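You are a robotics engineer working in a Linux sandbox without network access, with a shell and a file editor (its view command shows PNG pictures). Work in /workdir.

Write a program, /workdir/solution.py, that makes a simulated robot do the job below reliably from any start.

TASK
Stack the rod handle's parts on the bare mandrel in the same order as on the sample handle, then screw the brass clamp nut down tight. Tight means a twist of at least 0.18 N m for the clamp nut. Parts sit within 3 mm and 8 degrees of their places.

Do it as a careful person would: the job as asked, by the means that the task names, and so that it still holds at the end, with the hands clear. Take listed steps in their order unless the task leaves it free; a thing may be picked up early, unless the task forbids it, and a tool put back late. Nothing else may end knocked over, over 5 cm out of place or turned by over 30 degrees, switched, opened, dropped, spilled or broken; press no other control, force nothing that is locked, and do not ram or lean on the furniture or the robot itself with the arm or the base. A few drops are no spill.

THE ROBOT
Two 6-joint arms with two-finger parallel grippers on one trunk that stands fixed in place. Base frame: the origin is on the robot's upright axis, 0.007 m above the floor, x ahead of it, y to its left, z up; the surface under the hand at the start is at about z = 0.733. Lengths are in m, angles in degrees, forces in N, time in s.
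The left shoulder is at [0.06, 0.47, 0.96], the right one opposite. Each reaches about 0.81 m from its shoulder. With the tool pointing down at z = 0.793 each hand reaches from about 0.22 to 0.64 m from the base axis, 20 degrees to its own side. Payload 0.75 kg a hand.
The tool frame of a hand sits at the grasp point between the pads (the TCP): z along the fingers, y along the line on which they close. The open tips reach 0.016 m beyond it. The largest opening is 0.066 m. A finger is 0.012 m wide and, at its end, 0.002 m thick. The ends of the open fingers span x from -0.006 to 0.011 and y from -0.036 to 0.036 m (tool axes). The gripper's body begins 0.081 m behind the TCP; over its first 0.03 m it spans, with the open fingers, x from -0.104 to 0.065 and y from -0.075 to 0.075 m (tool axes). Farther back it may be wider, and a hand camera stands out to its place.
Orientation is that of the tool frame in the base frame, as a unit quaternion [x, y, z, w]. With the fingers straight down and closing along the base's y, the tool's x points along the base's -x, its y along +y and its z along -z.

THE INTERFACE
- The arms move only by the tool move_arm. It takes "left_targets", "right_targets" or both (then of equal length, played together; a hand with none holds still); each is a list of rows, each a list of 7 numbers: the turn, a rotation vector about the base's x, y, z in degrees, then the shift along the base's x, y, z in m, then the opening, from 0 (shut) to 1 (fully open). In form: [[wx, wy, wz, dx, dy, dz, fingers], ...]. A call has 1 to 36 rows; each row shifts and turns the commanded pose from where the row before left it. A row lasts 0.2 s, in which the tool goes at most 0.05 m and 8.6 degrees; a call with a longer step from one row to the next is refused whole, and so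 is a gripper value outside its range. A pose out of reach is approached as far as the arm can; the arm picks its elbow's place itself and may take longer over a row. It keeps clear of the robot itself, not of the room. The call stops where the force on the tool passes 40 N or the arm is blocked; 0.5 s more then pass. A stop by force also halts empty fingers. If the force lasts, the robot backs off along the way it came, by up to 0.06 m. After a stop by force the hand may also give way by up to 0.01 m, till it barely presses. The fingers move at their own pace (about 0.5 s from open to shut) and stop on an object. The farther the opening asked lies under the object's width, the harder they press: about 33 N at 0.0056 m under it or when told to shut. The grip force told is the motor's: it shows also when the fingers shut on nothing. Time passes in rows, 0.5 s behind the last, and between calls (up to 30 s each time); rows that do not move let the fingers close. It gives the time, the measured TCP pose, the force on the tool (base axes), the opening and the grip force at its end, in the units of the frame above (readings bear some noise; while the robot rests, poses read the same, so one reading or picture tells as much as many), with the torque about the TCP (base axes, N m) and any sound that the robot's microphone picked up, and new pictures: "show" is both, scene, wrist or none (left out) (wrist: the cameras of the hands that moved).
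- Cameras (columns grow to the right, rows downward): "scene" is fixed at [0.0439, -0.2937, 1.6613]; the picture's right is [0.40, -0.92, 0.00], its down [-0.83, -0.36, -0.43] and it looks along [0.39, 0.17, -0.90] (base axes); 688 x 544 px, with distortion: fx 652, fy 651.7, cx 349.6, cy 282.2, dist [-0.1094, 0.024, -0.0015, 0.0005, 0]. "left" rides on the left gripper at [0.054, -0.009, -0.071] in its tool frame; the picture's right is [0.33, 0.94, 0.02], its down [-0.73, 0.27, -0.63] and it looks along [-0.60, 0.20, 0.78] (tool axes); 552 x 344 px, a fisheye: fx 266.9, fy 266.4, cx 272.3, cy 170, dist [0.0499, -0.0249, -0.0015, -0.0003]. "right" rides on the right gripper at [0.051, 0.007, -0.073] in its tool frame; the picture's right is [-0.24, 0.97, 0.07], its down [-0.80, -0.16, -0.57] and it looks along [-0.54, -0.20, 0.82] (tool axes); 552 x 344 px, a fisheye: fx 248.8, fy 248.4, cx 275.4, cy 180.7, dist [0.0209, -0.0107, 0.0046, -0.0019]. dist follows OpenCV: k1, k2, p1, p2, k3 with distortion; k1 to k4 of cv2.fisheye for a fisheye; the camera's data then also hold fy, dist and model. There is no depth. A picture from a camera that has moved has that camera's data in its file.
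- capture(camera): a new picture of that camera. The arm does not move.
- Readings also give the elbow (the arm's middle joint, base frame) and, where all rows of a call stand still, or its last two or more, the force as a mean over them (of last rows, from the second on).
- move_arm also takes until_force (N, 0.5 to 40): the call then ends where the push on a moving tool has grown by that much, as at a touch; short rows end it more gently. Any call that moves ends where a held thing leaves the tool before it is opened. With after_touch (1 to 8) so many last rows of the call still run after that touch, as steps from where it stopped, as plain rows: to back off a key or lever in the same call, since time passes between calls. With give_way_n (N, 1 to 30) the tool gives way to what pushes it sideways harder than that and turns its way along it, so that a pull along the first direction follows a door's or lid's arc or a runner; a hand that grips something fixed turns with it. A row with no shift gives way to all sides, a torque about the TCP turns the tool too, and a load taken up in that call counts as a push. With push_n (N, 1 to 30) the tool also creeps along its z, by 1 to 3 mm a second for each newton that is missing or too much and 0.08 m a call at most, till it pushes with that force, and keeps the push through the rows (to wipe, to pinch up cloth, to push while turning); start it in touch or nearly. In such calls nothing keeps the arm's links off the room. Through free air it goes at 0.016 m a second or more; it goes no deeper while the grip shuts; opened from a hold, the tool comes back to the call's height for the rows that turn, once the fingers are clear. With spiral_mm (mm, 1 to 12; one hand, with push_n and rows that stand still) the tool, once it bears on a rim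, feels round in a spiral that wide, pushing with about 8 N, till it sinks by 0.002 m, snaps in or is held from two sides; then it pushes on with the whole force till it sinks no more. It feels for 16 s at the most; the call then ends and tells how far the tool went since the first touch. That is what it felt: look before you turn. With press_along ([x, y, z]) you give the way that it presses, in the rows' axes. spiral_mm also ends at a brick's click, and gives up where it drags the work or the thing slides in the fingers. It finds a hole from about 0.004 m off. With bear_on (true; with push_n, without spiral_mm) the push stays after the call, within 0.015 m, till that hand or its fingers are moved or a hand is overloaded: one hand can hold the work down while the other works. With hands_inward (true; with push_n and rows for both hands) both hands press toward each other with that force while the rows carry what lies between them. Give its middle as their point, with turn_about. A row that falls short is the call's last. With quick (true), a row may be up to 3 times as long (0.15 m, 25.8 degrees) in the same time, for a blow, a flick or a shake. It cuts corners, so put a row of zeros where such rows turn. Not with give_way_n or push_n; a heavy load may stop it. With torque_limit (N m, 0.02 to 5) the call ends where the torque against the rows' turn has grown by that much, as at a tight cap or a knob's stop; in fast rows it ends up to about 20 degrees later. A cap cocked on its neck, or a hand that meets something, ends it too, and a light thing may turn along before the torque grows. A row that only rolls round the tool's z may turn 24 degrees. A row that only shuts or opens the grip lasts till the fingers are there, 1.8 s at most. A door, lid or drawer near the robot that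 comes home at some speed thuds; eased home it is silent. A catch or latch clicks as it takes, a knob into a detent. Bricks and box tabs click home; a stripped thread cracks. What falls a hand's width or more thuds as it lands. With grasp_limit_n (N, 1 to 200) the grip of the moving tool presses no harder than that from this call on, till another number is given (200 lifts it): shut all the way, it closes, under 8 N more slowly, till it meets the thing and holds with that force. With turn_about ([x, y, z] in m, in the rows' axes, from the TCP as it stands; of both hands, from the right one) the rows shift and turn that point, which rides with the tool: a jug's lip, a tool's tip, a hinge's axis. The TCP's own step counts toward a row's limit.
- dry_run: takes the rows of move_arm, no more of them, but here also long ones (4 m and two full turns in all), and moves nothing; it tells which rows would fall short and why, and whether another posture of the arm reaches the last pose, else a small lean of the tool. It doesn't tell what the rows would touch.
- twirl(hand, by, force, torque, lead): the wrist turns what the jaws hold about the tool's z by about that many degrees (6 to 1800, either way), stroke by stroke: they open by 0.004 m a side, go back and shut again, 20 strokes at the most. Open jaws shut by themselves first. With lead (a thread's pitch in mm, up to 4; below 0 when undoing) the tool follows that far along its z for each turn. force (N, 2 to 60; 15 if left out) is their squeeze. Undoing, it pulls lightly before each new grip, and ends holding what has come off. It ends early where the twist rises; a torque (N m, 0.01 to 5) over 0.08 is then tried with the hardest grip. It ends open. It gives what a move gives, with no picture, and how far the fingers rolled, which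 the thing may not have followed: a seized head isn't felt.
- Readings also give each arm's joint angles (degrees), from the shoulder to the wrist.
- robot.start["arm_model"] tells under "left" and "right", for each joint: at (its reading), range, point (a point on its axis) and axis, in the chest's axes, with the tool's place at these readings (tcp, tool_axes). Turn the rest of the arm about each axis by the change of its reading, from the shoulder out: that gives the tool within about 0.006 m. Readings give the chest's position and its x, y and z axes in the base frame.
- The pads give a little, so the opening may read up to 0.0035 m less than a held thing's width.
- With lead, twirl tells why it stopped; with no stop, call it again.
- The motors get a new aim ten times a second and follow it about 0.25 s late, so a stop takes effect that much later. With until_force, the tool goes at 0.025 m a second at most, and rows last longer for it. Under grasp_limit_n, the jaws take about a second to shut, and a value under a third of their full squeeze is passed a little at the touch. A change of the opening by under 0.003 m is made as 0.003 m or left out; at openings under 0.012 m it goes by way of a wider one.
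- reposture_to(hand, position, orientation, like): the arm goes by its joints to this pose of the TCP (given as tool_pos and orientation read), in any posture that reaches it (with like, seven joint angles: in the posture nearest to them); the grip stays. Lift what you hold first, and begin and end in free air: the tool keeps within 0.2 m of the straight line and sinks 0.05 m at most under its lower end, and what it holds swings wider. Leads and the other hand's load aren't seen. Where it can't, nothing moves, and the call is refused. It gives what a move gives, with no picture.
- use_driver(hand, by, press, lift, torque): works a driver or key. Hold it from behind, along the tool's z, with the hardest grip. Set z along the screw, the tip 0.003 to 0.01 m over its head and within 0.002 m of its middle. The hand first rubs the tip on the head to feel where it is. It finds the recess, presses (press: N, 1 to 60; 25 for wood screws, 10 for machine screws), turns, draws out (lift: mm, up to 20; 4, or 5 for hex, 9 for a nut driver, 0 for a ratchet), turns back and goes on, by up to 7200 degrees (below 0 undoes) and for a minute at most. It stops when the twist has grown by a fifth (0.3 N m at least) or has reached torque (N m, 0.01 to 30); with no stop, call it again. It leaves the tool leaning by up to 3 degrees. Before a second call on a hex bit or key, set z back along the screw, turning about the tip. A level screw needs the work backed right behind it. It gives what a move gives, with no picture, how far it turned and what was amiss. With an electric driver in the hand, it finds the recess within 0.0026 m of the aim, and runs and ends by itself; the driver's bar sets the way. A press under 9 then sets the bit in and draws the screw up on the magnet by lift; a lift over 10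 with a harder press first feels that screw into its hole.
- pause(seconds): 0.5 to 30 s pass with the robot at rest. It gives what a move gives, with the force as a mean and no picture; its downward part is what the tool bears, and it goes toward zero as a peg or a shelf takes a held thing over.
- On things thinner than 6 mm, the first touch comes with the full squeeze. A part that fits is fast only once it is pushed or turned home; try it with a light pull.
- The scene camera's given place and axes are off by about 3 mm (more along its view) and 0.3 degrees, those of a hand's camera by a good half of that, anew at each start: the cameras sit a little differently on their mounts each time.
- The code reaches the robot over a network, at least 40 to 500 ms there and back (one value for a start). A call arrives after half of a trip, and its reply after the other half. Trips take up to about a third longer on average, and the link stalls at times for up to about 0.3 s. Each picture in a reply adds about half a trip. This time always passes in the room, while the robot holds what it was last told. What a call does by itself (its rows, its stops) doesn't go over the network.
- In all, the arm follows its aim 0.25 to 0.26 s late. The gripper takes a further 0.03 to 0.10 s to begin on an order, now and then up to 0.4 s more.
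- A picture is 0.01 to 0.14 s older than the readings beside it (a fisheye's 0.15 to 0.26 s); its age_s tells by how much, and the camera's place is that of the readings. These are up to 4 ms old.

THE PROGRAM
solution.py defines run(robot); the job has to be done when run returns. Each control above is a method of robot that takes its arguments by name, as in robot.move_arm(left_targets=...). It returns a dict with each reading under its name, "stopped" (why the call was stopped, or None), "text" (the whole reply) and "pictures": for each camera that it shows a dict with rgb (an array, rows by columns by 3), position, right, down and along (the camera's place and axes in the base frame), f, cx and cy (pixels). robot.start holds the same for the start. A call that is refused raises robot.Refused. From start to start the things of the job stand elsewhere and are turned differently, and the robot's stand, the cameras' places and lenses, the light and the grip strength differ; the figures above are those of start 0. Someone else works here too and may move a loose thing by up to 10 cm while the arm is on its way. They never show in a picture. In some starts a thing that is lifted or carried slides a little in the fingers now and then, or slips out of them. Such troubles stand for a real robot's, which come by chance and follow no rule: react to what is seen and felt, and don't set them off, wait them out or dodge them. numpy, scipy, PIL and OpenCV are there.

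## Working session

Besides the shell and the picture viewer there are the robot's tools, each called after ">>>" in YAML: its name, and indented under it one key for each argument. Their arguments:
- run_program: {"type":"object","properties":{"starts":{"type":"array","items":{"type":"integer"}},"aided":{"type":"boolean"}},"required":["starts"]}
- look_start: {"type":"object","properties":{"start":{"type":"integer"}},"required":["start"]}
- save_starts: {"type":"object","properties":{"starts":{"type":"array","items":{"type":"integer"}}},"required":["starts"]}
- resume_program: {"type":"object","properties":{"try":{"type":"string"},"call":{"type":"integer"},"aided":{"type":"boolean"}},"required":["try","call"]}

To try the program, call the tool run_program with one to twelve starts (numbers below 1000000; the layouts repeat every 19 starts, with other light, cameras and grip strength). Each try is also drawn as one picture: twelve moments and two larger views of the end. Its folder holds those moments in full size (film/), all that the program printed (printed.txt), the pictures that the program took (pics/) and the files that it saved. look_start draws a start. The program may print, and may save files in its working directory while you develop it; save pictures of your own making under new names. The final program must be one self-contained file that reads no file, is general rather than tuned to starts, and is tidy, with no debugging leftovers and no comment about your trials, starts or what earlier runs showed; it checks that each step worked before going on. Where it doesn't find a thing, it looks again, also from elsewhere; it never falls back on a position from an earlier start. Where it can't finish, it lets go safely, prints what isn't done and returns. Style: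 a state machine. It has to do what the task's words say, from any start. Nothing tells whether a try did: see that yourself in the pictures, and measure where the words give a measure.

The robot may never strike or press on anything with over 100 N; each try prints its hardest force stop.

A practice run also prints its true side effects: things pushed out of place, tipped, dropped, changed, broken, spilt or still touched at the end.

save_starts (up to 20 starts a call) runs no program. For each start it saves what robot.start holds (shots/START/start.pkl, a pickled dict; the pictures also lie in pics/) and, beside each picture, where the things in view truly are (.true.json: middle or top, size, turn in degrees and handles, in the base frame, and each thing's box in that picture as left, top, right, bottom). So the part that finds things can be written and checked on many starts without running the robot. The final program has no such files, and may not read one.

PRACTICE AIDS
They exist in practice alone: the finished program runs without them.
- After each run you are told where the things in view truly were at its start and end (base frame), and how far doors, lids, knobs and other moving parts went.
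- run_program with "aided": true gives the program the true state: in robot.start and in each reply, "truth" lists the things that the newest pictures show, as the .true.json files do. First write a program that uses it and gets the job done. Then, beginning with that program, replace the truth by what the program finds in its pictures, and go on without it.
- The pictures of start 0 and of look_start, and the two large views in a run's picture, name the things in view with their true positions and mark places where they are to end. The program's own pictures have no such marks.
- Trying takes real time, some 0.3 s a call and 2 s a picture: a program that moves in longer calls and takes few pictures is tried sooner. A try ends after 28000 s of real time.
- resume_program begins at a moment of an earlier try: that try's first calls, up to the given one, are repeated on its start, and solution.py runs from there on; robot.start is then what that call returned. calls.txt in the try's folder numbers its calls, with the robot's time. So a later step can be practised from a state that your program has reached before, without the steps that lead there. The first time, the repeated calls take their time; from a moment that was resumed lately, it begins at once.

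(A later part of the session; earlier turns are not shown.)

>>> run_program:
  starts: [134,135,136,137,138,139,140,141,142,143,144,145]

```text
start 134: the program ran to its end; ended at 2212 s after 1153 calls; force stops 0; side effects: none; picture: runs/058_start134/film.png
truly, at the start (base frame, m): mandrel stand middle [0.495, -0.032, 0.851], turned -100.0 degrees; butt ring middle [0.403, -0.186, 0.745], turned 86.0 degrees; trim ring middle [0.416, 0.036, 0.743], turned -79.0 degrees; long cork grip middle [0.374, -0.03, 0.761], turned -119.0 degrees; burl ring middle [0.414, -0.073, 0.744], turned -5.0 degrees; trim ring middle [0.399, -0.286, 0.743], turned -75.0 degrees; rod reel seat middle [0.453, -0.29, 0.767], turned -1.0 degrees; trim ring middle [0.452, -0.131, 0.743], turned 85.0 degrees; short cork grip middle [0.48, 0.049, 0.751], turned -9.0 degrees; burl ring middle [0.457, -0.187, 0.744], turned -167.0 degrees; winding check middle [0.524, -0.181, 0.744], turned -33.0 degrees; clamp nut middle [0.346, -0.112, 0.746], turned -76.0 degrees; sample rod handle middle [0.531, 0.113, 0.853], turned -87.0 degrees; lid middle [0.608, -0.029, 0.949], turned -99.0 degrees; water bottle middle [0.608, -0.029, 0.845], turned -99.0 degrees; soaking tub middle [0.66, -0.194, 0.774], turned -92.0 degrees
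truly, at the end (base frame, m): mandrel stand middle [0.5, -0.04, 0.851], turned -138.0 degrees; butt ring middle [0.501, -0.039, 0.766], turned -15.0 degrees; trim ring middle [0.5, -0.04, 0.902], turned -60.0 degrees; long cork grip middle [0.5, -0.04, 0.802], turned 76.0 degrees; burl ring middle [0.5, -0.04, 0.935], turned -86.0 degrees; trim ring middle [0.5, -0.04, 0.839], turned -18.0 degrees; rod reel seat middle [0.5, -0.04, 0.87], turned -84.0 degrees; trim ring middle [0.5, -0.039, 0.776], turned 6.0 degrees; short cork grip middle [0.5, -0.04, 0.918], turned -113.0 degrees; burl ring middle [0.5, -0.04, 0.83], turned -107.0 degrees; winding check middle [0.5, -0.04, 0.945], turned 30.0 degrees; clamp nut middle [0.5, -0.04, 0.957], turned 103.0 degrees
truly, parts that move: power switch turns from -12 (shut) to 12 (open) degrees: 12 at the start, 12 to 12 on the way, 12 at the end; jog button slides from 0 (shut) to 4 (open) mm: -0 at the start, -0 to -0 on the way, -0 at the end
The nut took a twist of 0.32 N m.
Done: the handle is stacked and the nut is tight.

start 135: the program ran to its end; ended at 1729 s after 888 calls; force stops 0; side effects: none; picture: runs/058_start135/film.png
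truly, at the start (base frame, m): mandrel stand middle [0.291, 0.022, 0.843], turned -55.0 degrees; butt ring middle [0.32, 0.192, 0.737], turned 96.0 degrees; trim ring middle [0.202, -0.009, 0.734], turned 155.0 degrees; long cork grip middle [0.399, -0.223, 0.753], turned 8.0 degrees; burl ring middle [0.346, -0.211, 0.736], turned 38.0 degrees; trim ring middle [0.396, 0.006, 0.734], turned -174.0 degrees; rod reel seat middle [0.342, -0.067, 0.758], turned 106.0 degrees; trim ring middle [0.276, -0.171, 0.734], turned 116.0 degrees; short cork grip middle [0.248, 0.175, 0.742], turned 125.0 degrees; burl ring middle [0.313, -0.129, 0.736], turned -115.0 degrees; winding check middle [0.328, 0.234, 0.735], turned -33.0 degrees; clamp nut middle [0.405, -0.088, 0.737], turned 160.0 degrees; lid middle [0.465, 0.068, 0.94], turned -45.0 degrees; water bottle middle [0.465, 0.068, 0.837], turned -45.0 degrees; sample rod handle middle [0.393, 0.184, 0.845], turned -95.0 degrees; spooler plug middle [0.534, 0.164, 0.792], turned -88.0 degrees
truly, at the end (base frame, m): mandrel stand middle [0.293, 0.023, 0.843], turned -60.0 degrees; butt ring middle [0.292, 0.023, 0.757], turned 148.0 degrees; trim ring middle [0.293, 0.023, 0.894], turned -71.0 degrees; long cork grip middle [0.293, 0.023, 0.794], turned -164.0 degrees; burl ring middle [0.293, 0.023, 0.822], turned 135.0 degrees; trim ring middle [0.292, 0.023, 0.831], turned -138.0 degrees; rod reel seat middle [0.293, 0.023, 0.863], turned -29.0 degrees; trim ring middle [0.292, 0.023, 0.767], turned 42.0 degrees; short cork grip middle [0.292, 0.023, 0.91], turned -126.0 degrees; burl ring middle [0.293, 0.023, 0.928], turned -169.0 degrees; winding check middle [0.293, 0.023, 0.938], turned -35.0 degrees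; clamp nut middle [0.293, 0.023, 0.95], turned 163.0 degrees; take-up spool middle [0.53, -0.605, 0.814], turned -18.0 degrees; motor shaft middle [0.545, -0.56, 0.814], turned to -0.0 degrees (shut 0.0, open 360.0)
truly, parts that move: power switch turns from -12 (shut) to 12 (open) degrees: 12 at the start, 12 to 12 on the way, 12 at the end; speed dial turns from 0 (shut) to 240 (open) degrees: 0 at the start, 0 to 0 on the way, 0 at the end; line guide slides from -50 (shut) to 36 (open) mm: 0 at the start, 0 to 0 on the way, 0 at the end; jog button slides from 0 (shut) to 4 (open) mm: -0 at the start, -0 to -0 on the way, -0 at the end; run switch turns from -22 (shut) to 22 (open) degrees: -22 at the start, -22 to -22 on the way, -22 at the end; motor shaft turns from 0 (shut) to 360 (open) degrees: -0 at the start, -0 to -0 on the way, -0 at the end
The nut took a twist of 0.31 N m.
Done: the handle is stacked and the nut is tight.

start 136: the program ran to its end; ended at 1351 s after 823 calls; force stops 0; side effects: none; picture: runs/058_start136/film.png
truly, at the start (base frame, m): mandrel stand middle [0.326, 0.091, 0.861], turned -179.0 degrees; butt ring middle [0.322, 0.218, 0.756], turned 141.0 degrees; trim ring middle [0.227, 0.274, 0.753], turned 33.0 degrees; long cork grip middle [0.401, -0.023, 0.771], turned 21.0 degrees; burl ring middle [0.299, -0.044, 0.755], turned 168.0 degrees; trim ring middle [0.332, 0.011, 0.753], turned 10.0 degrees; rod reel seat middle [0.357, -0.065, 0.777], turned -52.0 degrees; trim ring middle [0.229, 0.105, 0.753], turned 64.0 degrees; short cork grip middle [0.22, -0.026, 0.761], turned -19.0 degrees; burl ring middle [0.355, -0.178, 0.755], turned -120.0 degrees; winding check middle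 [0.241, 0.193, 0.754], turned 10.0 degrees; clamp nut middle [0.291, -0.097, 0.756], turned 14.0 degrees; lid middle [0.514, 0.112, 0.959], turned -112.0 degrees; sample rod handle middle [0.408, 0.226, 0.863], turned -102.0 degrees; water bottle middle [0.514, 0.112, 0.856], turned -112.0 degrees; spooler plug middle [0.526, 0.206, 0.811], turned -91.0 degrees
truly, at the end (base frame, m): mandrel stand middle [0.326, 0.093, 0.861], turned 171.0 degrees; butt ring middle [0.326, 0.093, 0.776], turned -99.0 degrees; trim ring middle [0.326, 0.092, 0.786], turned -52.0 degrees; long cork grip middle [0.326, 0.093, 0.812], turned -89.0 degrees; burl ring middle [0.326, 0.092, 0.84], turned 88.0 degrees; trim ring middle [0.326, 0.092, 0.849], turned -33.0 degrees; rod reel seat middle [0.326, 0.092, 0.881], turned 62.0 degrees; trim ring middle [0.326, 0.092, 0.912], turned -177.0 degrees; short cork grip middle [0.326, 0.092, 0.928], turned -110.0 degrees; burl ring middle [0.326, 0.092, 0.945], turned -16.0 degrees; winding check middle [0.326, 0.092, 0.955], turned 71.0 degrees; clamp nut middle [0.326, 0.093, 0.967], turned -59.0 degrees; take-up spool middle [0.485, -0.562, 0.833], turned -21.0 degrees; motor shaft middle [0.502, -0.518, 0.833], turned to -0.0 degrees (shut 0.0, open 360.0); line guide middle [0.574, -0.53, 0.851], slid to 0.0 (shut -0.05, open 0.036); power switch middle [0.541, -0.374, 0.851], turned to 12.0 degrees (shut -12.0, open 12.0)
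truly, parts that move: power switch turns from -12 (shut) to 12 (open) degrees: 12 at the start, 12 to 12 on the way, 12 at the end; jog button slides from 0 (shut) to 4 (open) mm: -0 at the start, -0 to -0 on the way, -0 at the end; speed dial turns from 0 (shut) to 240 (open) degrees: 0 at the start, 0 to 0 on the way, 0 at the end; motor shaft turns from 0 (shut) to 360 (open) degrees: -0 at the start, -0 to -0 on the way, -0 at the end; line guide slides from -50 (shut) to 36 (open) mm: 0 at the start, 0 to 0 on the way, 0 at the end
The nut took a twist of 0.30 N m.
Done: the handle is stacked and the nut is tight.

start 137: the program ran to its end; ended at 1471 s after 837 calls; force stops 0; side effects: none; picture: runs/058_start137/film.png
truly, at the start (base frame, m): mandrel stand middle [0.321, 0.133, 0.849], turned -163.0 degrees; butt ring middle [0.367, -0.038, 0.743], turned 4.0 degrees; trim ring middle [0.244, 0.255, 0.74], turned 103.0 degrees; long cork grip middle [0.437, 0.059, 0.759], turned 63.0 degrees; burl ring middle [0.31, -0.035, 0.742], turned -64.0 degrees; trim ring middle [0.334, -0.11, 0.74], turned -47.0 degrees; rod reel seat middle [0.306, 0.031, 0.764], turned -164.0 degrees; trim ring middle [0.38, 0.271, 0.74], turned -34.0 degrees; short cork grip middle [0.339, 0.219, 0.748], turned -36.0 degrees; burl ring middle [0.454, 0.146, 0.742], turned 162.0 degrees; winding check middle [0.379, -0.113, 0.741], turned 34.0 degrees; clamp nut middle [0.372, 0.021, 0.743], turned 152.0 degrees; lid middle [0.521, 0.168, 0.946], turned -21.0 degrees; sample rod handle middle [0.456, 0.266, 0.85], turned -87.0 degrees; water bottle middle [0.521, 0.168, 0.843], turned -21.0 degrees; soaking tub middle [0.566, 0.006, 0.774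], turned -85.0 degrees
truly, at the end (base frame, m): mandrel stand middle [0.32, 0.135, 0.849], turned -171.0 degrees; butt ring middle [0.319, 0.135, 0.763], turned -140.0 degrees; trim ring middle [0.32, 0.134, 0.9], turned -126.0 degrees; long cork grip middle [0.32, 0.135, 0.8], turned 99.0 degrees; burl ring middle [0.32, 0.134, 0.827], turned -56.0 degrees; trim ring middle [0.32, 0.134, 0.837], turned -42.0 degrees; rod reel seat middle [0.32, 0.134, 0.868], turned -102.0 degrees; trim ring middle [0.32, 0.135, 0.774], turned 41.0 degrees; short cork grip middle [0.32, 0.134, 0.916], turned 64.0 degrees; burl ring middle [0.32, 0.134, 0.933], turned 86.0 degrees; winding check middle [0.32, 0.134, 0.943], turned -49.0 degrees; clamp nut middle [0.32, 0.135, 0.955], turned -151.0 degrees; take-up spool middle [0.593, -0.511, 0.82], turned -15.0 degrees; sample rod handle middle [0.456, 0.266, 0.85], turned -87.0 degrees
truly, parts that move: jog button slides from 0 (shut) to 4 (open) mm: -0 at the start, -0 to -0 on the way, -0 at the end; power switch turns from -12 (shut) to 12 (open) degrees: 12 at the start, 12 to 12 on the way, 12 at the end; speed dial turns from 0 (shut) to 240 (open) degrees: 0 at the start, 0 to 0 on the way, 0 at the end
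The nut took a twist of 0.31 N m.
Done: the handle is stacked and the nut is tight.

start 138: the program ran to its end; ended at 1755 s after 1061 calls; force stops 0; side effects: none; picture: runs/058_start138/film.png
truly, at the start (base frame, m): mandrel stand middle [0.445, 0.085, 0.845], turned -88.0 degrees; butt ring middle [0.357, 0.129, 0.739], turned -90.0 degrees; trim ring middle [0.332, 0.245, 0.737], turned -132.0 degrees; long cork grip middle [0.494, -0.076, 0.755], turned -145.0 degrees; burl ring middle [0.316, 0.098, 0.738], turned 60.0 degrees; trim ring middle [0.502, -0.132, 0.737], turned -14.0 degrees; rod reel seat middle [0.334, -0.202, 0.761], turned -134.0 degrees; trim ring middle [0.328, 0.044, 0.737], turned -38.0 degrees; short cork grip middle [0.36, 0.005, 0.745], turned 12.0 degrees; burl ring middle [0.387, -0.081, 0.738], turned -167.0 degrees; winding check middle [0.332, -0.058, 0.737], turned 144.0 degrees; clamp nut middle [0.452, -0.06, 0.74], turned -98.0 degrees; soaking tub middle [0.63, -0.049, 0.769], turned -84.0 degrees; lid middle [0.62, 0.094, 0.943], turned -26.0 degrees; sample rod handle middle [0.462, 0.199, 0.846], turned -98.0 degrees; water bottle middle [0.62, 0.094, 0.839], turned -26.0 degrees
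truly, at the end (base frame, m): mandrel stand middle [0.447, 0.084, 0.845], turned -141.0 degrees; butt ring middle [0.447, 0.084, 0.76], turned -85.0 degrees; trim ring middle [0.447, 0.084, 0.77], turned 157.0 degrees; long cork grip middle [0.447, 0.085, 0.796], turned 167.0 degrees; burl ring middle [0.447, 0.085, 0.824], turned 103.0 degrees; trim ring middle [0.447, 0.085, 0.833], turned 51.0 degrees; rod reel seat middle [0.447, 0.085, 0.864], turned 75.0 degrees; trim ring middle [0.447, 0.085, 0.896], turned -114.0 degrees; short cork grip middle [0.447, 0.085, 0.912], turned 4.0 degrees; burl ring middle [0.447, 0.085, 0.929], turned 87.0 degrees; winding check middle [0.447, 0.085, 0.939], turned 79.0 degrees; clamp nut middle [0.447, 0.084, 0.951], turned -123.0 degrees
truly, parts that move: power switch turns from -12 (shut) to 12 (open) degrees: 12 at the start, 12 to 12 on the way, 12 at the end; jog button slides from 0 (shut) to 4 (open) mm: -0 at the start, -0 to -0 on the way, -0 at the end; speed dial turns from 0 (shut) to 240 (open) degrees: 0 at the start, 0 to 0 on the way, 0 at the end
Setback: the blue ring is not where it was
Setback: the long cork is not where it was
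The nut took a twist of 0.29 N m.
Done: the handle is stacked and the nut is tight.

start 139: the program ran to its end; ended at 1065 s after 691 calls; force stops 0; side effects: none; picture: runs/058_start139/film.png
truly, at the start (base frame, m): mandrel stand middle [0.497, 0.237, 0.86], turned -103.0 degrees; butt ring middle [0.539, -0.016, 0.748], turned 143.0 degrees; trim ring middle [0.295, 0.267, 0.745], turned 57.0 degrees; long cork grip middle [0.451, -0.119, 0.764], turned 69.0 degrees; burl ring middle [0.434, -0.03, 0.747], turned 48.0 degrees; trim ring middle [0.405, 0.132, 0.745], turned 48.0 degrees; rod reel seat middle [0.466, 0.059, 0.77], turned 98.0 degrees; trim ring middle [0.421, 0.045, 0.745], turned -150.0 degrees; short cork grip middle [0.351, 0.052, 0.753], turned -101.0 degrees; burl ring middle [0.361, 0.19, 0.747], turned -52.0 degrees; winding check middle [0.37, -0.118, 0.746], turned 112.0 degrees; clamp nut middle [0.352, -0.062, 0.748], turned -129.0 degrees; sample rod handle middle [0.379, 0.277, 0.861], turned -77.0 degrees; lid middle [0.552, 0.132, 0.951], turned -83.0 degrees; spooler plug middle [0.653, 0.27, 0.803], turned -84.0 degrees; water bottle middle [0.552, 0.132, 0.847], turned -83.0 degrees
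truly, at the end (base frame, m): mandrel stand middle [0.497, 0.237, 0.86], turned -103.0 degrees; butt ring middle [0.497, 0.237, 0.769], turned -161.0 degrees; trim ring middle [0.295, 0.267, 0.745], turned 57.0 degrees; long cork grip middle [0.497, 0.237, 0.808], turned -116.0 degrees; burl ring middle [0.366, 0.12, 0.747], turned -33.0 degrees; trim ring middle [0.405, 0.132, 0.745], turned 48.0 degrees; rod reel seat middle [0.466, 0.059, 0.77], turned 98.0 degrees; trim ring middle [0.497, 0.237, 0.78], turned -25.0 degrees; short cork grip middle [0.351, 0.052, 0.753], turned -101.0 degrees; burl ring middle [0.396, 0.012, 0.747], turned 12.0 degrees; winding check middle [0.37, -0.118, 0.746], turned 112.0 degrees; clamp nut middle [0.352, -0.062, 0.748], turned -129.0 degrees; sample rod handle middle [0.379, 0.277, 0.861], turned -77.0 degrees
truly, parts that move: power switch turns from -12 (shut) to 12 (open) degrees: 12 at the start, 12 to 12 on the way, 12 at the end; jog button slides from 0 (shut) to 4 (open) mm: -0 at the start, -0 to -0 on the way, -0 at the end; drag knob turns from 0 (shut) to 240 (open) degrees: 120 at the start, 120 to 120 on the way, 120 at the end
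Setback: the long cork sits askew in the fingers
Setback: the stand is not where it was
Setback: the stand is not where it was
Setback: the stand is not where it was
Setback: the burl ring sits askew in the fingers
Setback: out of reach
Setback: out of reach
Setback: out of reach
Setback: out of reach
Setback: out of reach
Setback: out of reach
Setback: out of reach
Setback: out of reach
Setback: out of reach
Setback: out of reach
Setback: out of reach
Setback: out of reach
Setback: out of reach
Setback: out of reach
Setback: out of reach
Setback: out of reach
Setback: out of reach
Setback: out of reach
Setback: out of reach
Setback: out of reach
Setback: out of reach
Setback: out of reach
Setback: out of reach
Setback: out of reach
Setback: out of reach
Setback: out of reach
Setback: out of reach
Setback: out of reach
Setback: out of reach
Setback: out of reach
Setback: out of reach
Setback: out of reach
Setback: out of reach
Setback: out of reach
Setback: out of reach
Setback: out of reach
Not done: still to be put on the mandrel: blue ring, red ring, burl ring, burl ring, short cork, reel seat, winding check, clamp nut
Not done: the nut is not tight.

start 140: the program ran to its end; ended at 1376 s after 825 calls; force stops 0; side effects: none; picture: runs/058_start140/film.png
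truly, at the start (base frame, m): mandrel stand middle [0.428, -0.012, 0.859], turned -84.0 degrees; butt ring middle [0.261, -0.008, 0.751], turned -162.0 degrees; trim ring middle [0.458, -0.115, 0.748], turned -72.0 degrees; long cork grip middle [0.438, -0.264, 0.767], turned -30.0 degrees; burl ring middle [0.356, 0.059, 0.75], turned -177.0 degrees; trim ring middle [0.409, -0.15, 0.748], turned -169.0 degrees; rod reel seat middle [0.319, -0.036, 0.773], turned 80.0 degrees; trim ring middle [0.438, -0.182, 0.748], turned -142.0 degrees; short cork grip middle [0.288, -0.177, 0.757], turned -169.0 degrees; burl ring middle [0.3, 0.063, 0.75], turned 5.0 degrees; winding check middle [0.297, -0.252, 0.749], turned 3.0 degrees; clamp nut middle [0.316, -0.107, 0.752], turned 165.0 degrees; lid middle [0.566, -0.051, 0.954], turned -99.0 degrees; sample rod handle middle [0.475, 0.088, 0.86], turned -82.0 degrees; soaking tub middle [0.564, -0.193, 0.782], turned -90.0 degrees; water bottle middle [0.566, -0.051, 0.851], turned -99.0 degrees
truly, at the end (base frame, m): mandrel stand middle [0.428, -0.014, 0.859], turned -109.0 degrees; butt ring middle [0.428, -0.014, 0.772], turned 59.0 degrees; trim ring middle [0.427, -0.014, 0.911], turned -171.0 degrees; long cork grip middle [0.427, -0.014, 0.809], turned -59.0 degrees; burl ring middle [0.427, -0.014, 0.945], turned 174.0 degrees; trim ring middle [0.427, -0.014, 0.847], turned -159.0 degrees; rod reel seat middle [0.427, -0.014, 0.879], turned 81.0 degrees; trim ring middle [0.428, -0.014, 0.782], turned -63.0 degrees; short cork grip middle [0.427, -0.014, 0.927], turned 14.0 degrees; burl ring middle [0.428, -0.014, 0.837], turned -30.0 degrees; winding check middle [0.427, -0.014, 0.955], turned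 -99.0 degrees; clamp nut middle [0.428, -0.014, 0.967], turned 62.0 degrees; motor shaft middle [0.563, -0.667, 0.828], turned to -0.0 degrees (shut 0.0, open 360.0); take-up spool middle [0.547, -0.711, 0.828], turned -20.0 degrees; power switch middle [0.601, -0.522, 0.847], turned to 12.0 degrees (shut -12.0, open 12.0)
truly, parts that move: motor shaft turns from 0 (shut) to 360 (open) degrees: -0 at the start, -0 to -0 on the way, -0 at the end; power switch turns from -12 (shut) to 12 (open) degrees: 12 at the start, 12 to 12 on the way, 12 at the end; jog button slides from 0 (shut) to 4 (open) mm: -0 at the start, -0 to -0 on the way, -0 at the end
Setback: the blue ring is not where it was
The nut took a twist of 0.31 N m.
Done: the handle is stacked and the nut is tight.

start 141: the program ran to its end; ended at 1739 s after 1135 calls; force stops 0; side effects: none; picture: runs/058_start141/film.png
truly, at the start (base frame, m): mandrel stand middle [0.395, 0.076, 0.85], turned 86.0 degrees; butt ring middle [0.476, -0.077, 0.744], turned 31.0 degrees; trim ring middle [0.314, 0.173, 0.741], turned -132.0 degrees; long cork grip middle [0.324, -0.087, 0.76], turned 26.0 degrees; burl ring middle [0.394, -0.083, 0.743], turned 105.0 degrees; trim ring middle [0.455, -0.21, 0.741], turned 130.0 degrees; rod reel seat middle [0.455, 0.022, 0.766], turned 110.0 degrees; trim ring middle [0.412, -0.107, 0.741], turned 105.0 degrees; short cork grip middle [0.289, 0.217, 0.75], turned -99.0 degrees; burl ring middle [0.295, -0.055, 0.743], turned -173.0 degrees; winding check middle [0.279, 0.123, 0.742], turned -84.0 degrees; clamp nut middle [0.285, 0.02, 0.745], turned 179.0 degrees; lid middle [0.51, 0.066, 0.948], turned -77.0 degrees; water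 bottle middle [0.51, 0.066, 0.844], turned -77.0 degrees; sample rod handle middle [0.449, 0.203, 0.852], turned -104.0 degrees; soaking tub middle [0.573, -0.095, 0.774], turned -89.0 degrees
truly, at the end (base frame, m): mandrel stand middle [0.4, 0.062, 0.85], turned 42.0 degrees; butt ring middle [0.4, 0.062, 0.765], turned 42.0 degrees; trim ring middle [0.4, 0.062, 0.775], turned 40.0 degrees; long cork grip middle [0.4, 0.062, 0.801], turned -95.0 degrees; burl ring middle [0.4, 0.062, 0.934], turned -171.0 degrees; trim ring middle [0.4, 0.062, 0.838], turned 125.0 degrees; rod reel seat middle [0.4, 0.062, 0.87], turned 122.0 degrees; trim ring middle [0.4, 0.062, 0.901], turned 59.0 degrees; short cork grip middle [0.4, 0.062, 0.917], turned -98.0 degrees; burl ring middle [0.4, 0.062, 0.829], turned 97.0 degrees; winding check middle [0.4, 0.062, 0.945], turned 141.0 degrees; clamp nut middle [0.4, 0.062, 0.956], turned -75.0 degrees; take-up spool middle [0.568, -0.613, 0.822], turned -19.0 degrees; motor shaft middle [0.583, -0.569, 0.822], turned to -0.0 degrees (shut 0.0, open 360.0)
truly, parts that move: motor shaft turns from 0 (shut) to 360 (open) degrees: -0 at the start, -0 to -0 on the way, -0 at the end
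Setback: the long cork is not where it was
Setback: stopped in row 7 (right hand): the held thing left the tool; the commanded pose is now the measured one
Setback: stopped in row 7 (right hand): the held thing left the tool; the commanded pose is now the measured one
The nut took a twist of 0.33 N m.
Done: the handle is stacked and the nut is tight.

start 142: the program ran to its end; ended at 1712 s after 1044 calls; force stops 1, the hardest at 52 N; side effects: none; picture: runs/058_start142/film.png
truly, at the start (base frame, m): mandrel stand middle [0.335, 0.164, 0.865], turned 124.0 degrees; butt ring middle [0.494, 0.084, 0.753], turned -103.0 degrees; trim ring middle [0.37, -0.043, 0.75], turned 23.0 degrees; long cork grip middle [0.486, 0.04, 0.769], turned 65.0 degrees; burl ring middle [0.452, 0.127, 0.752], turned -7.0 degrees; trim ring middle [0.477, -0.022, 0.75], turned -3.0 degrees; rod reel seat middle [0.396, -0.132, 0.775], turned -150.0 degrees; trim ring middle [0.325, 0.009, 0.75], turned 67.0 degrees; short cork grip middle [0.518, 0.159, 0.758], turned -17.0 degrees; burl ring middle [0.531, -0.089, 0.752], turned -4.0 degrees; winding check middle [0.359, -0.161, 0.751], turned 16.0 degrees; clamp nut middle [0.434, -0.078, 0.753], turned 162.0 degrees; lid middle [0.575, 0.104, 0.956], turned -124.0 degrees; sample rod handle middle [0.481, 0.247, 0.867], turned -82.0 degrees; water bottle middle [0.575, 0.104, 0.852], turned -124.0 degrees; spooler plug middle [0.648, 0.192, 0.807], turned -89.0 degrees
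truly, at the end (base frame, m): mandrel stand middle [0.334, 0.161, 0.865], turned 119.0 degrees; butt ring middle [0.334, 0.162, 0.774], turned -135.0 degrees; trim ring middle [0.335, 0.161, 0.92], turned -139.0 degrees; long cork grip middle [0.334, 0.161, 0.813], turned 51.0 degrees; burl ring middle [0.335, 0.162, 0.843], turned 13.0 degrees; trim ring middle [0.335, 0.161, 0.852], turned 49.0 degrees; rod reel seat middle [0.335, 0.162, 0.886], turned 36.0 degrees; trim ring middle [0.334, 0.161, 0.785], turned 25.0 degrees; short cork grip middle [0.334, 0.161, 0.936], turned 157.0 degrees; burl ring middle [0.334, 0.161, 0.955], turned 73.0 degrees; winding check middle [0.334, 0.162, 0.966], turned -164.0 degrees; clamp nut middle [0.334, 0.161, 0.978], turned -43.0 degrees
truly, parts that move: power switch turns from -12 (shut) to 12 (open) degrees: 12 at the start, 12 to 12 on the way, 12 at the end
Setback: stopped in row 2 (left hand): the force on the tool passed its limit at 52 N (the readings are from after the stop); the commanded pose is now the measured one
The nut took a twist of 0.31 N m.
Done: the handle is stacked and the nut is tight.

start 143: the program ran to its end; ended at 1396 s after 894 calls; force stops 0; side effects: none; picture: runs/058_start143/film.png
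truly, at the start (base frame, m): mandrel stand middle [0.268, -0.17, 0.86], turned 179.0 degrees; butt ring middle [0.245, 0.068, 0.748], turned 139.0 degrees; trim ring middle [0.2, 0.023, 0.745], turned 144.0 degrees; long cork grip middle [0.377, -0.158, 0.765], turned 80.0 degrees; burl ring middle [0.31, 0.124, 0.747], turned -41.0 degrees; trim ring middle [0.363, -0.052, 0.745], turned 5.0 degrees; rod reel seat middle [0.365, 0.036, 0.771], turned 70.0 degrees; trim ring middle [0.275, 0.034, 0.745], turned -176.0 degrees; short cork grip middle [0.239, 0.217, 0.754], turned 41.0 degrees; burl ring middle [0.266, -0.014, 0.747], turned 94.0 degrees; winding check middle [0.363, 0.089, 0.746], turned -47.0 degrees; clamp nut middle [0.214, -0.037, 0.749], turned -28.0 degrees; lid middle [0.511, 0.075, 0.951], turned -109.0 degrees; water bottle middle [0.511, 0.075, 0.848], turned -109.0 degrees; sample rod handle middle [0.454, 0.231, 0.861], turned -79.0 degrees; spooler plug middle [0.546, 0.171, 0.803], turned -94.0 degrees
truly, at the end (base frame, m): mandrel stand middle [0.268, -0.174, 0.86], turned 174.0 degrees; butt ring middle [0.268, -0.174, 0.77], turned -18.0 degrees; trim ring middle [0.268, -0.174, 0.913], turned 159.0 degrees; long cork grip middle [0.268, -0.174, 0.808], turned -150.0 degrees; burl ring middle [0.268, -0.174, 0.949], turned -34.0 degrees; trim ring middle [0.268, -0.174, 0.847], turned 94.0 degrees; rod reel seat middle [0.268, -0.174, 0.88], turned 116.0 degrees; trim ring middle [0.268, -0.174, 0.781], turned 142.0 degrees; short cork grip middle [0.268, -0.174, 0.93], turned 60.0 degrees; burl ring middle [0.268, -0.174, 0.837], turned 115.0 degrees; winding check middle [0.268, -0.174, 0.959], turned -42.0 degrees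; clamp nut middle [0.268, -0.174, 0.972], turned -179.0 degrees; take-up spool middle [0.46, -0.592, 0.825], turned -24.0 degrees; motor shaft middle [0.479, -0.55, 0.825], turned to -0.0 degrees (shut 0.0, open 360.0); line guide middle [0.551, -0.565, 0.843], slid to 0.0 (shut -0.05, open 0.036); power switch middle [0.527, -0.408, 0.844], turned to 12.0 degrees (shut -12.0, open 12.0)
truly, parts that move: power switch turns from -12 (shut) to 12 (open) degrees: 12 at the start, 12 to 12 on the way, 12 at the end; speed dial turns from 0 (shut) to 240 (open) degrees: 0 at the start, 0 to 0 on the way, 0 at the end; drag knob turns from 0 (shut) to 240 (open) degrees: 120 at the start, 120 to 120 on the way, 120 at the end; motor shaft turns from 0 (shut) to 360 (open) degrees: -0 at the start, -0 to -0 on the way, -0 at the end; line guide slides from -50 (shut) to 36 (open) mm: 0 at the start, 0 to 0 on the way, 0 at the end; jog button slides from 0 (shut) to 4 (open) mm: -0 at the start, -0 to -0 on the way, -0 at the end
The nut took a twist of 0.31 N m.
Done: the handle is stacked and the nut is tight.

start 144: the program ran to its end; ended at 1775 s after 746 calls; force stops 0; side effects: rh red on the floor; picture: runs/058_start144/film.png
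truly, at the start (base frame, m): mandrel stand middle [0.446, 0.065, 0.864], turned -96.0 degrees; butt ring middle [0.39, 0.204, 0.752], turned 166.0 degrees; trim ring middle [0.44, -0.179, 0.749], turned 172.0 degrees; long cork grip middle [0.356, 0.045, 0.768], turned -6.0 degrees; burl ring middle [0.339, -0.021, 0.751], turned -75.0 degrees; trim ring middle [0.363, -0.192, 0.749], turned 168.0 degrees; rod reel seat middle [0.386, -0.08, 0.774], turned 43.0 degrees; trim ring middle [0.304, -0.073, 0.749], turned -147.0 degrees; short cork grip middle [0.347, 0.093, 0.758], turned -15.0 degrees; burl ring middle [0.292, -0.039, 0.751], turned -72.0 degrees; winding check middle [0.333, -0.154, 0.75], turned 69.0 degrees; clamp nut middle [0.481, -0.063, 0.752], turned 89.0 degrees; lid middle [0.545, 0.03, 0.955], turned -116.0 degrees; sample rod handle middle [0.507, 0.171, 0.865], turned -79.0 degrees; water bottle middle [0.545, 0.03, 0.851], turned -116.0 degrees; soaking tub middle [0.599, -0.113, 0.784], turned -94.0 degrees
truly, at the end (base frame, m): 
truly, parts that move: power switch turns from -12 (shut) to 12 (open) degrees: 12 at the start, 12 to 12 on the way, 12 at the end; motor shaft turns from 0 (shut) to 360 (open) degrees: -0 at the start, -0 to -0 on the way, -0 at the end; speed dial turns from 0 (shut) to 240 (open) degrees: 0 at the start, 0 to 0 on the way, 0 at the end; jog button slides from 0 (shut) to 4 (open) mm: -0 at the start, -0 to -0 on the way, -0 at the end; drag knob turns from 0 (shut) to 240 (open) degrees: 120 at the start, 120 to 120 on the way, 120 at the end
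Setback: the long cork cannot be reached safely
Setback: the long cork is not where it was
Setback: the long cork is not in sight
Setback: the long cork cannot be reached safely
Setback: the red ring is not where it was
Setback: the red ring is not where it was
Setback: the red ring is not in sight
Setback: the red ring is not where it was
Setback: the red ring is not in sight
Setback: the red ring is not in sight
Setback: the stand is not in sight
Setback: the stand is not in sight
Setback: the red ring is not where it was
Setback: the red ring is not where it was
Setback: the stand is not in sight
Setback: the stand is not in sight
Setback: the stand is not in sight
Setback: the stand is not in sight
Setback: the stand is not in sight
Setback: the red ring is not in sight
Setback: the stand is not in sight
Setback: the stand is not in sight
Setback: the stand is not in sight
Setback: the stand is not in sight
Setback: the stand is not in sight
Setback: the stand is not in sight
Setback: the stand is not in sight
Setback: the stand is not in sight
Setback: the stand is not in sight
Setback: the stand is not in sight
Setback: the stand is not in sight
Setback: the stand is not in sight
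Setback: the stand is not in sight
Setback: the stand is not in sight
Setback: the stand is not in sight
Setback: the stand is not in sight
Setback: the stand is not in sight
Setback: the stand is not in sight
Setback: the stand is not in sight
Setback: the stand is not in sight
Setback: the stand is not in sight
Setback: the stand is not in sight
Setback: the stand is not in sight
Setback: the stand is not in sight
Not done: still to be put on the mandrel: blue ring, red ring, burl ring, short cork, reel seat, winding check, clamp nut
Not done: the nut is not tight.

start 145: the program ran to its end; ended at 1539 s after 842 calls; force stops 0; side effects: none; picture: runs/058_start145/film.png
truly, at the start (base frame, m): mandrel stand middle [0.371, 0.053, 0.848], turned -99.0 degrees; butt ring middle [0.437, -0.16, 0.738], turned 91.0 degrees; trim ring middle [0.286, 0.102, 0.735], turned 51.0 degrees; long cork grip middle [0.359, -0.196, 0.755], turned 61.0 degrees; burl ring middle [0.367, -0.143, 0.737], turned -86.0 degrees; trim ring middle [0.341, 0.226, 0.735], turned -28.0 degrees; rod reel seat middle [0.416, -0.208, 0.76], turned -6.0 degrees; trim ring middle [0.458, -0.087, 0.735], turned -144.0 degrees; short cork grip middle [0.445, 0.194, 0.744], turned -88.0 degrees; burl ring middle [0.346, 0.159, 0.737], turned -75.0 degrees; winding check middle [0.312, -0.09, 0.736], turned 30.0 degrees; clamp nut middle [0.381, -0.089, 0.739], turned -28.0 degrees; lid middle [0.615, 0.04, 0.942], turned -72.0 degrees; soaking tub middle [0.594, -0.126, 0.771], turned -95.0 degrees; sample rod handle middle [0.532, 0.16, 0.849], turned -123.0 degrees; power switch middle [0.604, -0.457, 0.834], turned to 12.0 degrees (shut -12.0, open 12.0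)
truly, at the end (base frame, m): mandrel stand middle [0.369, 0.054, 0.848], turned -104.0 degrees; butt ring middle [0.369, 0.054, 0.759], turned 23.0 degrees; trim ring middle [0.369, 0.054, 0.77], turned 64.0 degrees; long cork grip middle [0.369, 0.054, 0.797], turned 179.0 degrees; burl ring middle [0.369, 0.054, 0.935], turned -136.0 degrees; trim ring middle [0.369, 0.054, 0.835], turned -126.0 degrees; rod reel seat middle [0.369, 0.054, 0.868], turned 177.0 degrees; trim ring middle [0.369, 0.054, 0.901], turned 150.0 degrees; short cork grip middle [0.369, 0.054, 0.917], turned -10.0 degrees; burl ring middle [0.369, 0.054, 0.826], turned -14.0 degrees; winding check middle [0.369, 0.054, 0.946], turned -82.0 degrees; clamp nut middle [0.369, 0.054, 0.958], turned -60.0 degrees; take-up spool middle [0.535, -0.641, 0.816], turned -25.0 degrees; motor shaft middle [0.554, -0.598, 0.816], turned to -0.0 degrees (shut 0.0, open 360.0); power switch middle [0.604, -0.457, 0.834], turned to 12.0 degrees (shut -12.0, open 12.0)
truly, parts that move: power switch turns from -12 (shut) to 12 (open) degrees: 12 at the start, 12 to 12 on the way, 12 at the end; jog button slides from 0 (shut) to 4 (open) mm: -0 at the start, -0 to -0 on the way, -0 at the end; motor shaft turns from 0 (shut) to 360 (open) degrees: -0 at the start, -0 to -0 on the way, -0 at the end
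The nut took a twist of 0.31 N m.
Done: the handle is stacked and the nut is tight.
```

```bash
cd /workdir && cat cp2.py; cat m3.py; ls runs/058_start139 runs/058_start139/film; ls runs/058_start139/pics | wc -l; grep -v -E "move_arm$|capture$" runs/058_start139/calls.txt | head -8 | cut -c1-200; grep -v -E "move_arm$|capture$" runs/058_start144/calls.txt | head | cut -c1-200;  grep -v -E "move_arm$|capture$" runs/058_start142/calls.txt | head | cut -c1-200
```

```text
import glob,json,os,sys,numpy as np
from scipy.spatial.transform import Rotation as R
d,side,a,b=sys.argv[1],sys.argv[2],int(sys.argv[3]),int(sys.argv[4])
def cam(f):
    j=json.load(open(f)); return np.array(j['position']),np.array([j['right'],j['down'],j['along']]).T
p0,A0=cam(f'runs/{d}/pics/000_{side}.json'); D=np.diag([-1,1,-1.]); M=D.T@A0
out=[]
for f in sorted(glob.glob(f'runs/{d}/pics/*.json'),key=lambda f:int(os.path.basename(f).split('_')[0])):
    i=int(os.path.basename(f).split('_')[0])
    if not a<=i<=b: continue
    if 'scene' in f: out.append('\n'); continue
    if side not in f: continue
    p,A=cam(f); T=A@M.T; tip=p+T@np.array([-.052,0,.088])
    out.append(f'{i}:{tip[0]*1000:.0f},{tip[1]*1000:.0f},{tip[2]*1000:.0f}/{np.degrees(T[0,2]):.0f},{np.degrees(T[1,2]):.0f}h{np.degrees(np.arctan2(-T[0,1],T[1,1])):.0f}')
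print(' '.join(out))
import sys,cv2,numpy as np
# m3.py cols width run:file,file ...
cols,w=int(sys.argv[1]),int(sys.argv[2]); T=[]
for a in sys.argv[3:]:
    r,fs=a.split(':')
    for f in fs.split(','):
        im=cv2.imread(f'runs/{r}/pics/{f}.png') if not f.startswith('film') else cv2.imread(f'runs/{r}/{f}.png')
        im=cv2.resize(im,(w,int(im.shape[0]*w/im.shape[1])),interpolation=cv2.INTER_AREA); cv2.putText(im,r[-3:]+' '+f,(4,14),0,.45,(0,0,255)); T.append(im)
rows=[]
for i in range(0,len(T),cols):
    t=T[i:i+cols]; h=max(x.shape[0] for x in t); t=[np.pad(x,((0,h-x.shape[0]),(0,0),(0,0))) for x in t]; rows.append(np.pad(np.hstack(t),((0,0),(0,w*(cols-len(t))),(0,0))))
cv2.imwrite('v/a.png',np.vstack(rows))
runs/058_start139:
calls.txt
film
film.png
pics
printed.txt
solution.py

runs/058_start139/film:
00_0s.png
01_43s.png
02_108s.png
03_172s.png
04_256s.png
05_374s.png
06_535s.png
07_639s.png
08_759s.png
09_888s.png
10_1032s.png
11_1065s.png
280
```

View /workdir/runs/058_start144/film.png

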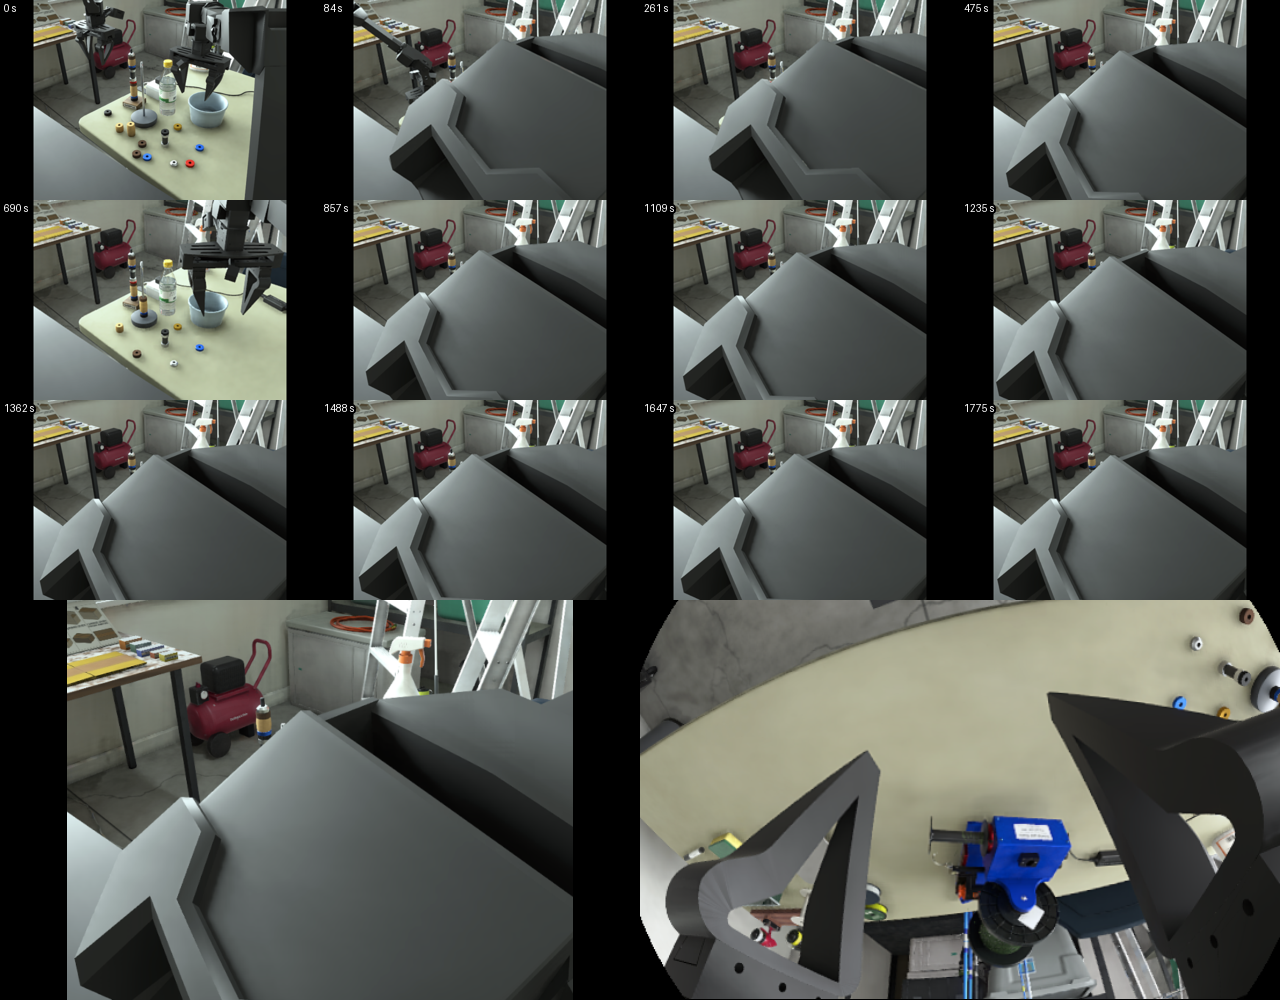

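```bash
cd /workdir && ls runs/058_start144/pics/*.png | xargs -n1 basename | sed 's/.png//; s/_scene/S/; s/_left/l/; s/_right/r/' | sort -n | head -190 | tr '\n' ' '; echo; python cp2.py 058_start144 right 95 160; python cp2.py 058_start144 left 95 160
```

```text
000S 000l 000r 004S 005l 008S 009l 011l 012l 013l 015l 016l 017l 020l 023S 024l 026l 029S 030l 032l 034l 046l 047l 050l 058l 059l 066l 067l 078l 079l 086l 088l 097l 099l 102S 103l 104l 106l 117l 118l 120l 132l 134l 136S 137l 140S 141l 142l 147S 148l 149l 150l 153r 155l 157r 159r 160r 163S 165S 166l 167l 168l 170l 180l 181l 184l 194l 197l 199S 200l 201l 211l 212l 214l 227l 229l 231S 232r 233r 250r 251r 264r 268S 269l 273S 274l 275l 280S 281r 283l 285r 287l 290r 291r 293l 294l 297S 298l 299l 303S 304l 305l 306l 307l 320l 347l 348l 360l 364S 365l 366l 367l 369r 370r 372l 374r 375r 379S 380l 381l 382l 384r 385r 387l 389r 390r 394S 395l 396l 397l 398l 400r 401r 402r 403r 406S 407l 408l 409l 410l 412r 413r 414r 415r 418S 419l 423S 424l 428S 429l 430l 431l 432l 434r 435r 436r 437r 440S 441l 442l 443l 444l 446r 447r 448r 449r 452S 453l 454l 455l 456l 458r 459r 460r 461r 464S 465l 466l 467l 468l 470r 471r 472r 473r 476S 477l 478l 479l 480l 482r 

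 
 
 
 153:415,-101,1065/0,1h44 157:231,-124,1065/-0,0h61 159:357,-249,1060/-1,0h34 160:221,-308,1066/-0,1h41
97:436,61,975/2,-4h-46 99:433,62,1030/5,-8h-46 
 103:229,136,1067/-3,-1h-61 104:292,-51,855/-5,-9h-102 106:294,-67,770/-5,-8h-102 117:295,-67,748/-4,-9h-102 118:296,-69,748/-4,-10h-102 120:435,60,1033/6,-10h-46 132:438,59,972/3,-6h-46 134:434,60,1032/5,-10h-46 
 137:230,138,1067/-2,-1h-61 
 141:315,108,858/2,-9h-59 142:337,92,797/2,-8h-60 
 148:411,114,1067/-1,-2h-44 149:231,134,1061/-3,0h-61 150:351,259,1065/-3,-1h-34 155:210,325,1069/-2,-1h-41
```

```bash
cd /workdir && python cp2.py 058_start144 right 230 270; python cp2.py 058_start144 left 268 364; python m3.py 4 420 058_start144:231_scene,233_right,251_right,264_right,268_scene,269_left,274_left,298_left,305_left,348_left,360_left,364_scene
```

```text
 232:339,-198,859/-2,10h98 233:348,-177,768/-3,10h97 250:345,-181,746/-0,10h98 251:346,-180,746/-0,10h98 264:251,-25,751/-5,5h137 


 269:272,73,859/6,-6h-36 
 274:229,138,1069/-2,-1h-61 275:284,-23,854/-10,5h154 
 283:226,136,1067/-2,-1h-61 287:409,114,1065/-1,-2h-44 293:350,263,1066/-2,-1h-33 294:211,322,1067/-3,-1h-41 
 298:274,57,857/8,0h6 299:261,81,793/8,0h6 
 304:255,-36,858/-2,-1h-31 305:265,-28,794/-1,-1h-32 306:262,-29,860/-2,-1h-32 307:267,-27,778/-2,-1h-32 320:265,-30,747/-2,-1h-31 347:270,-32,747/-1,-2h-31 348:271,-33,747/-1,-3h-32 360:269,194,747/-4,2h-69 
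```

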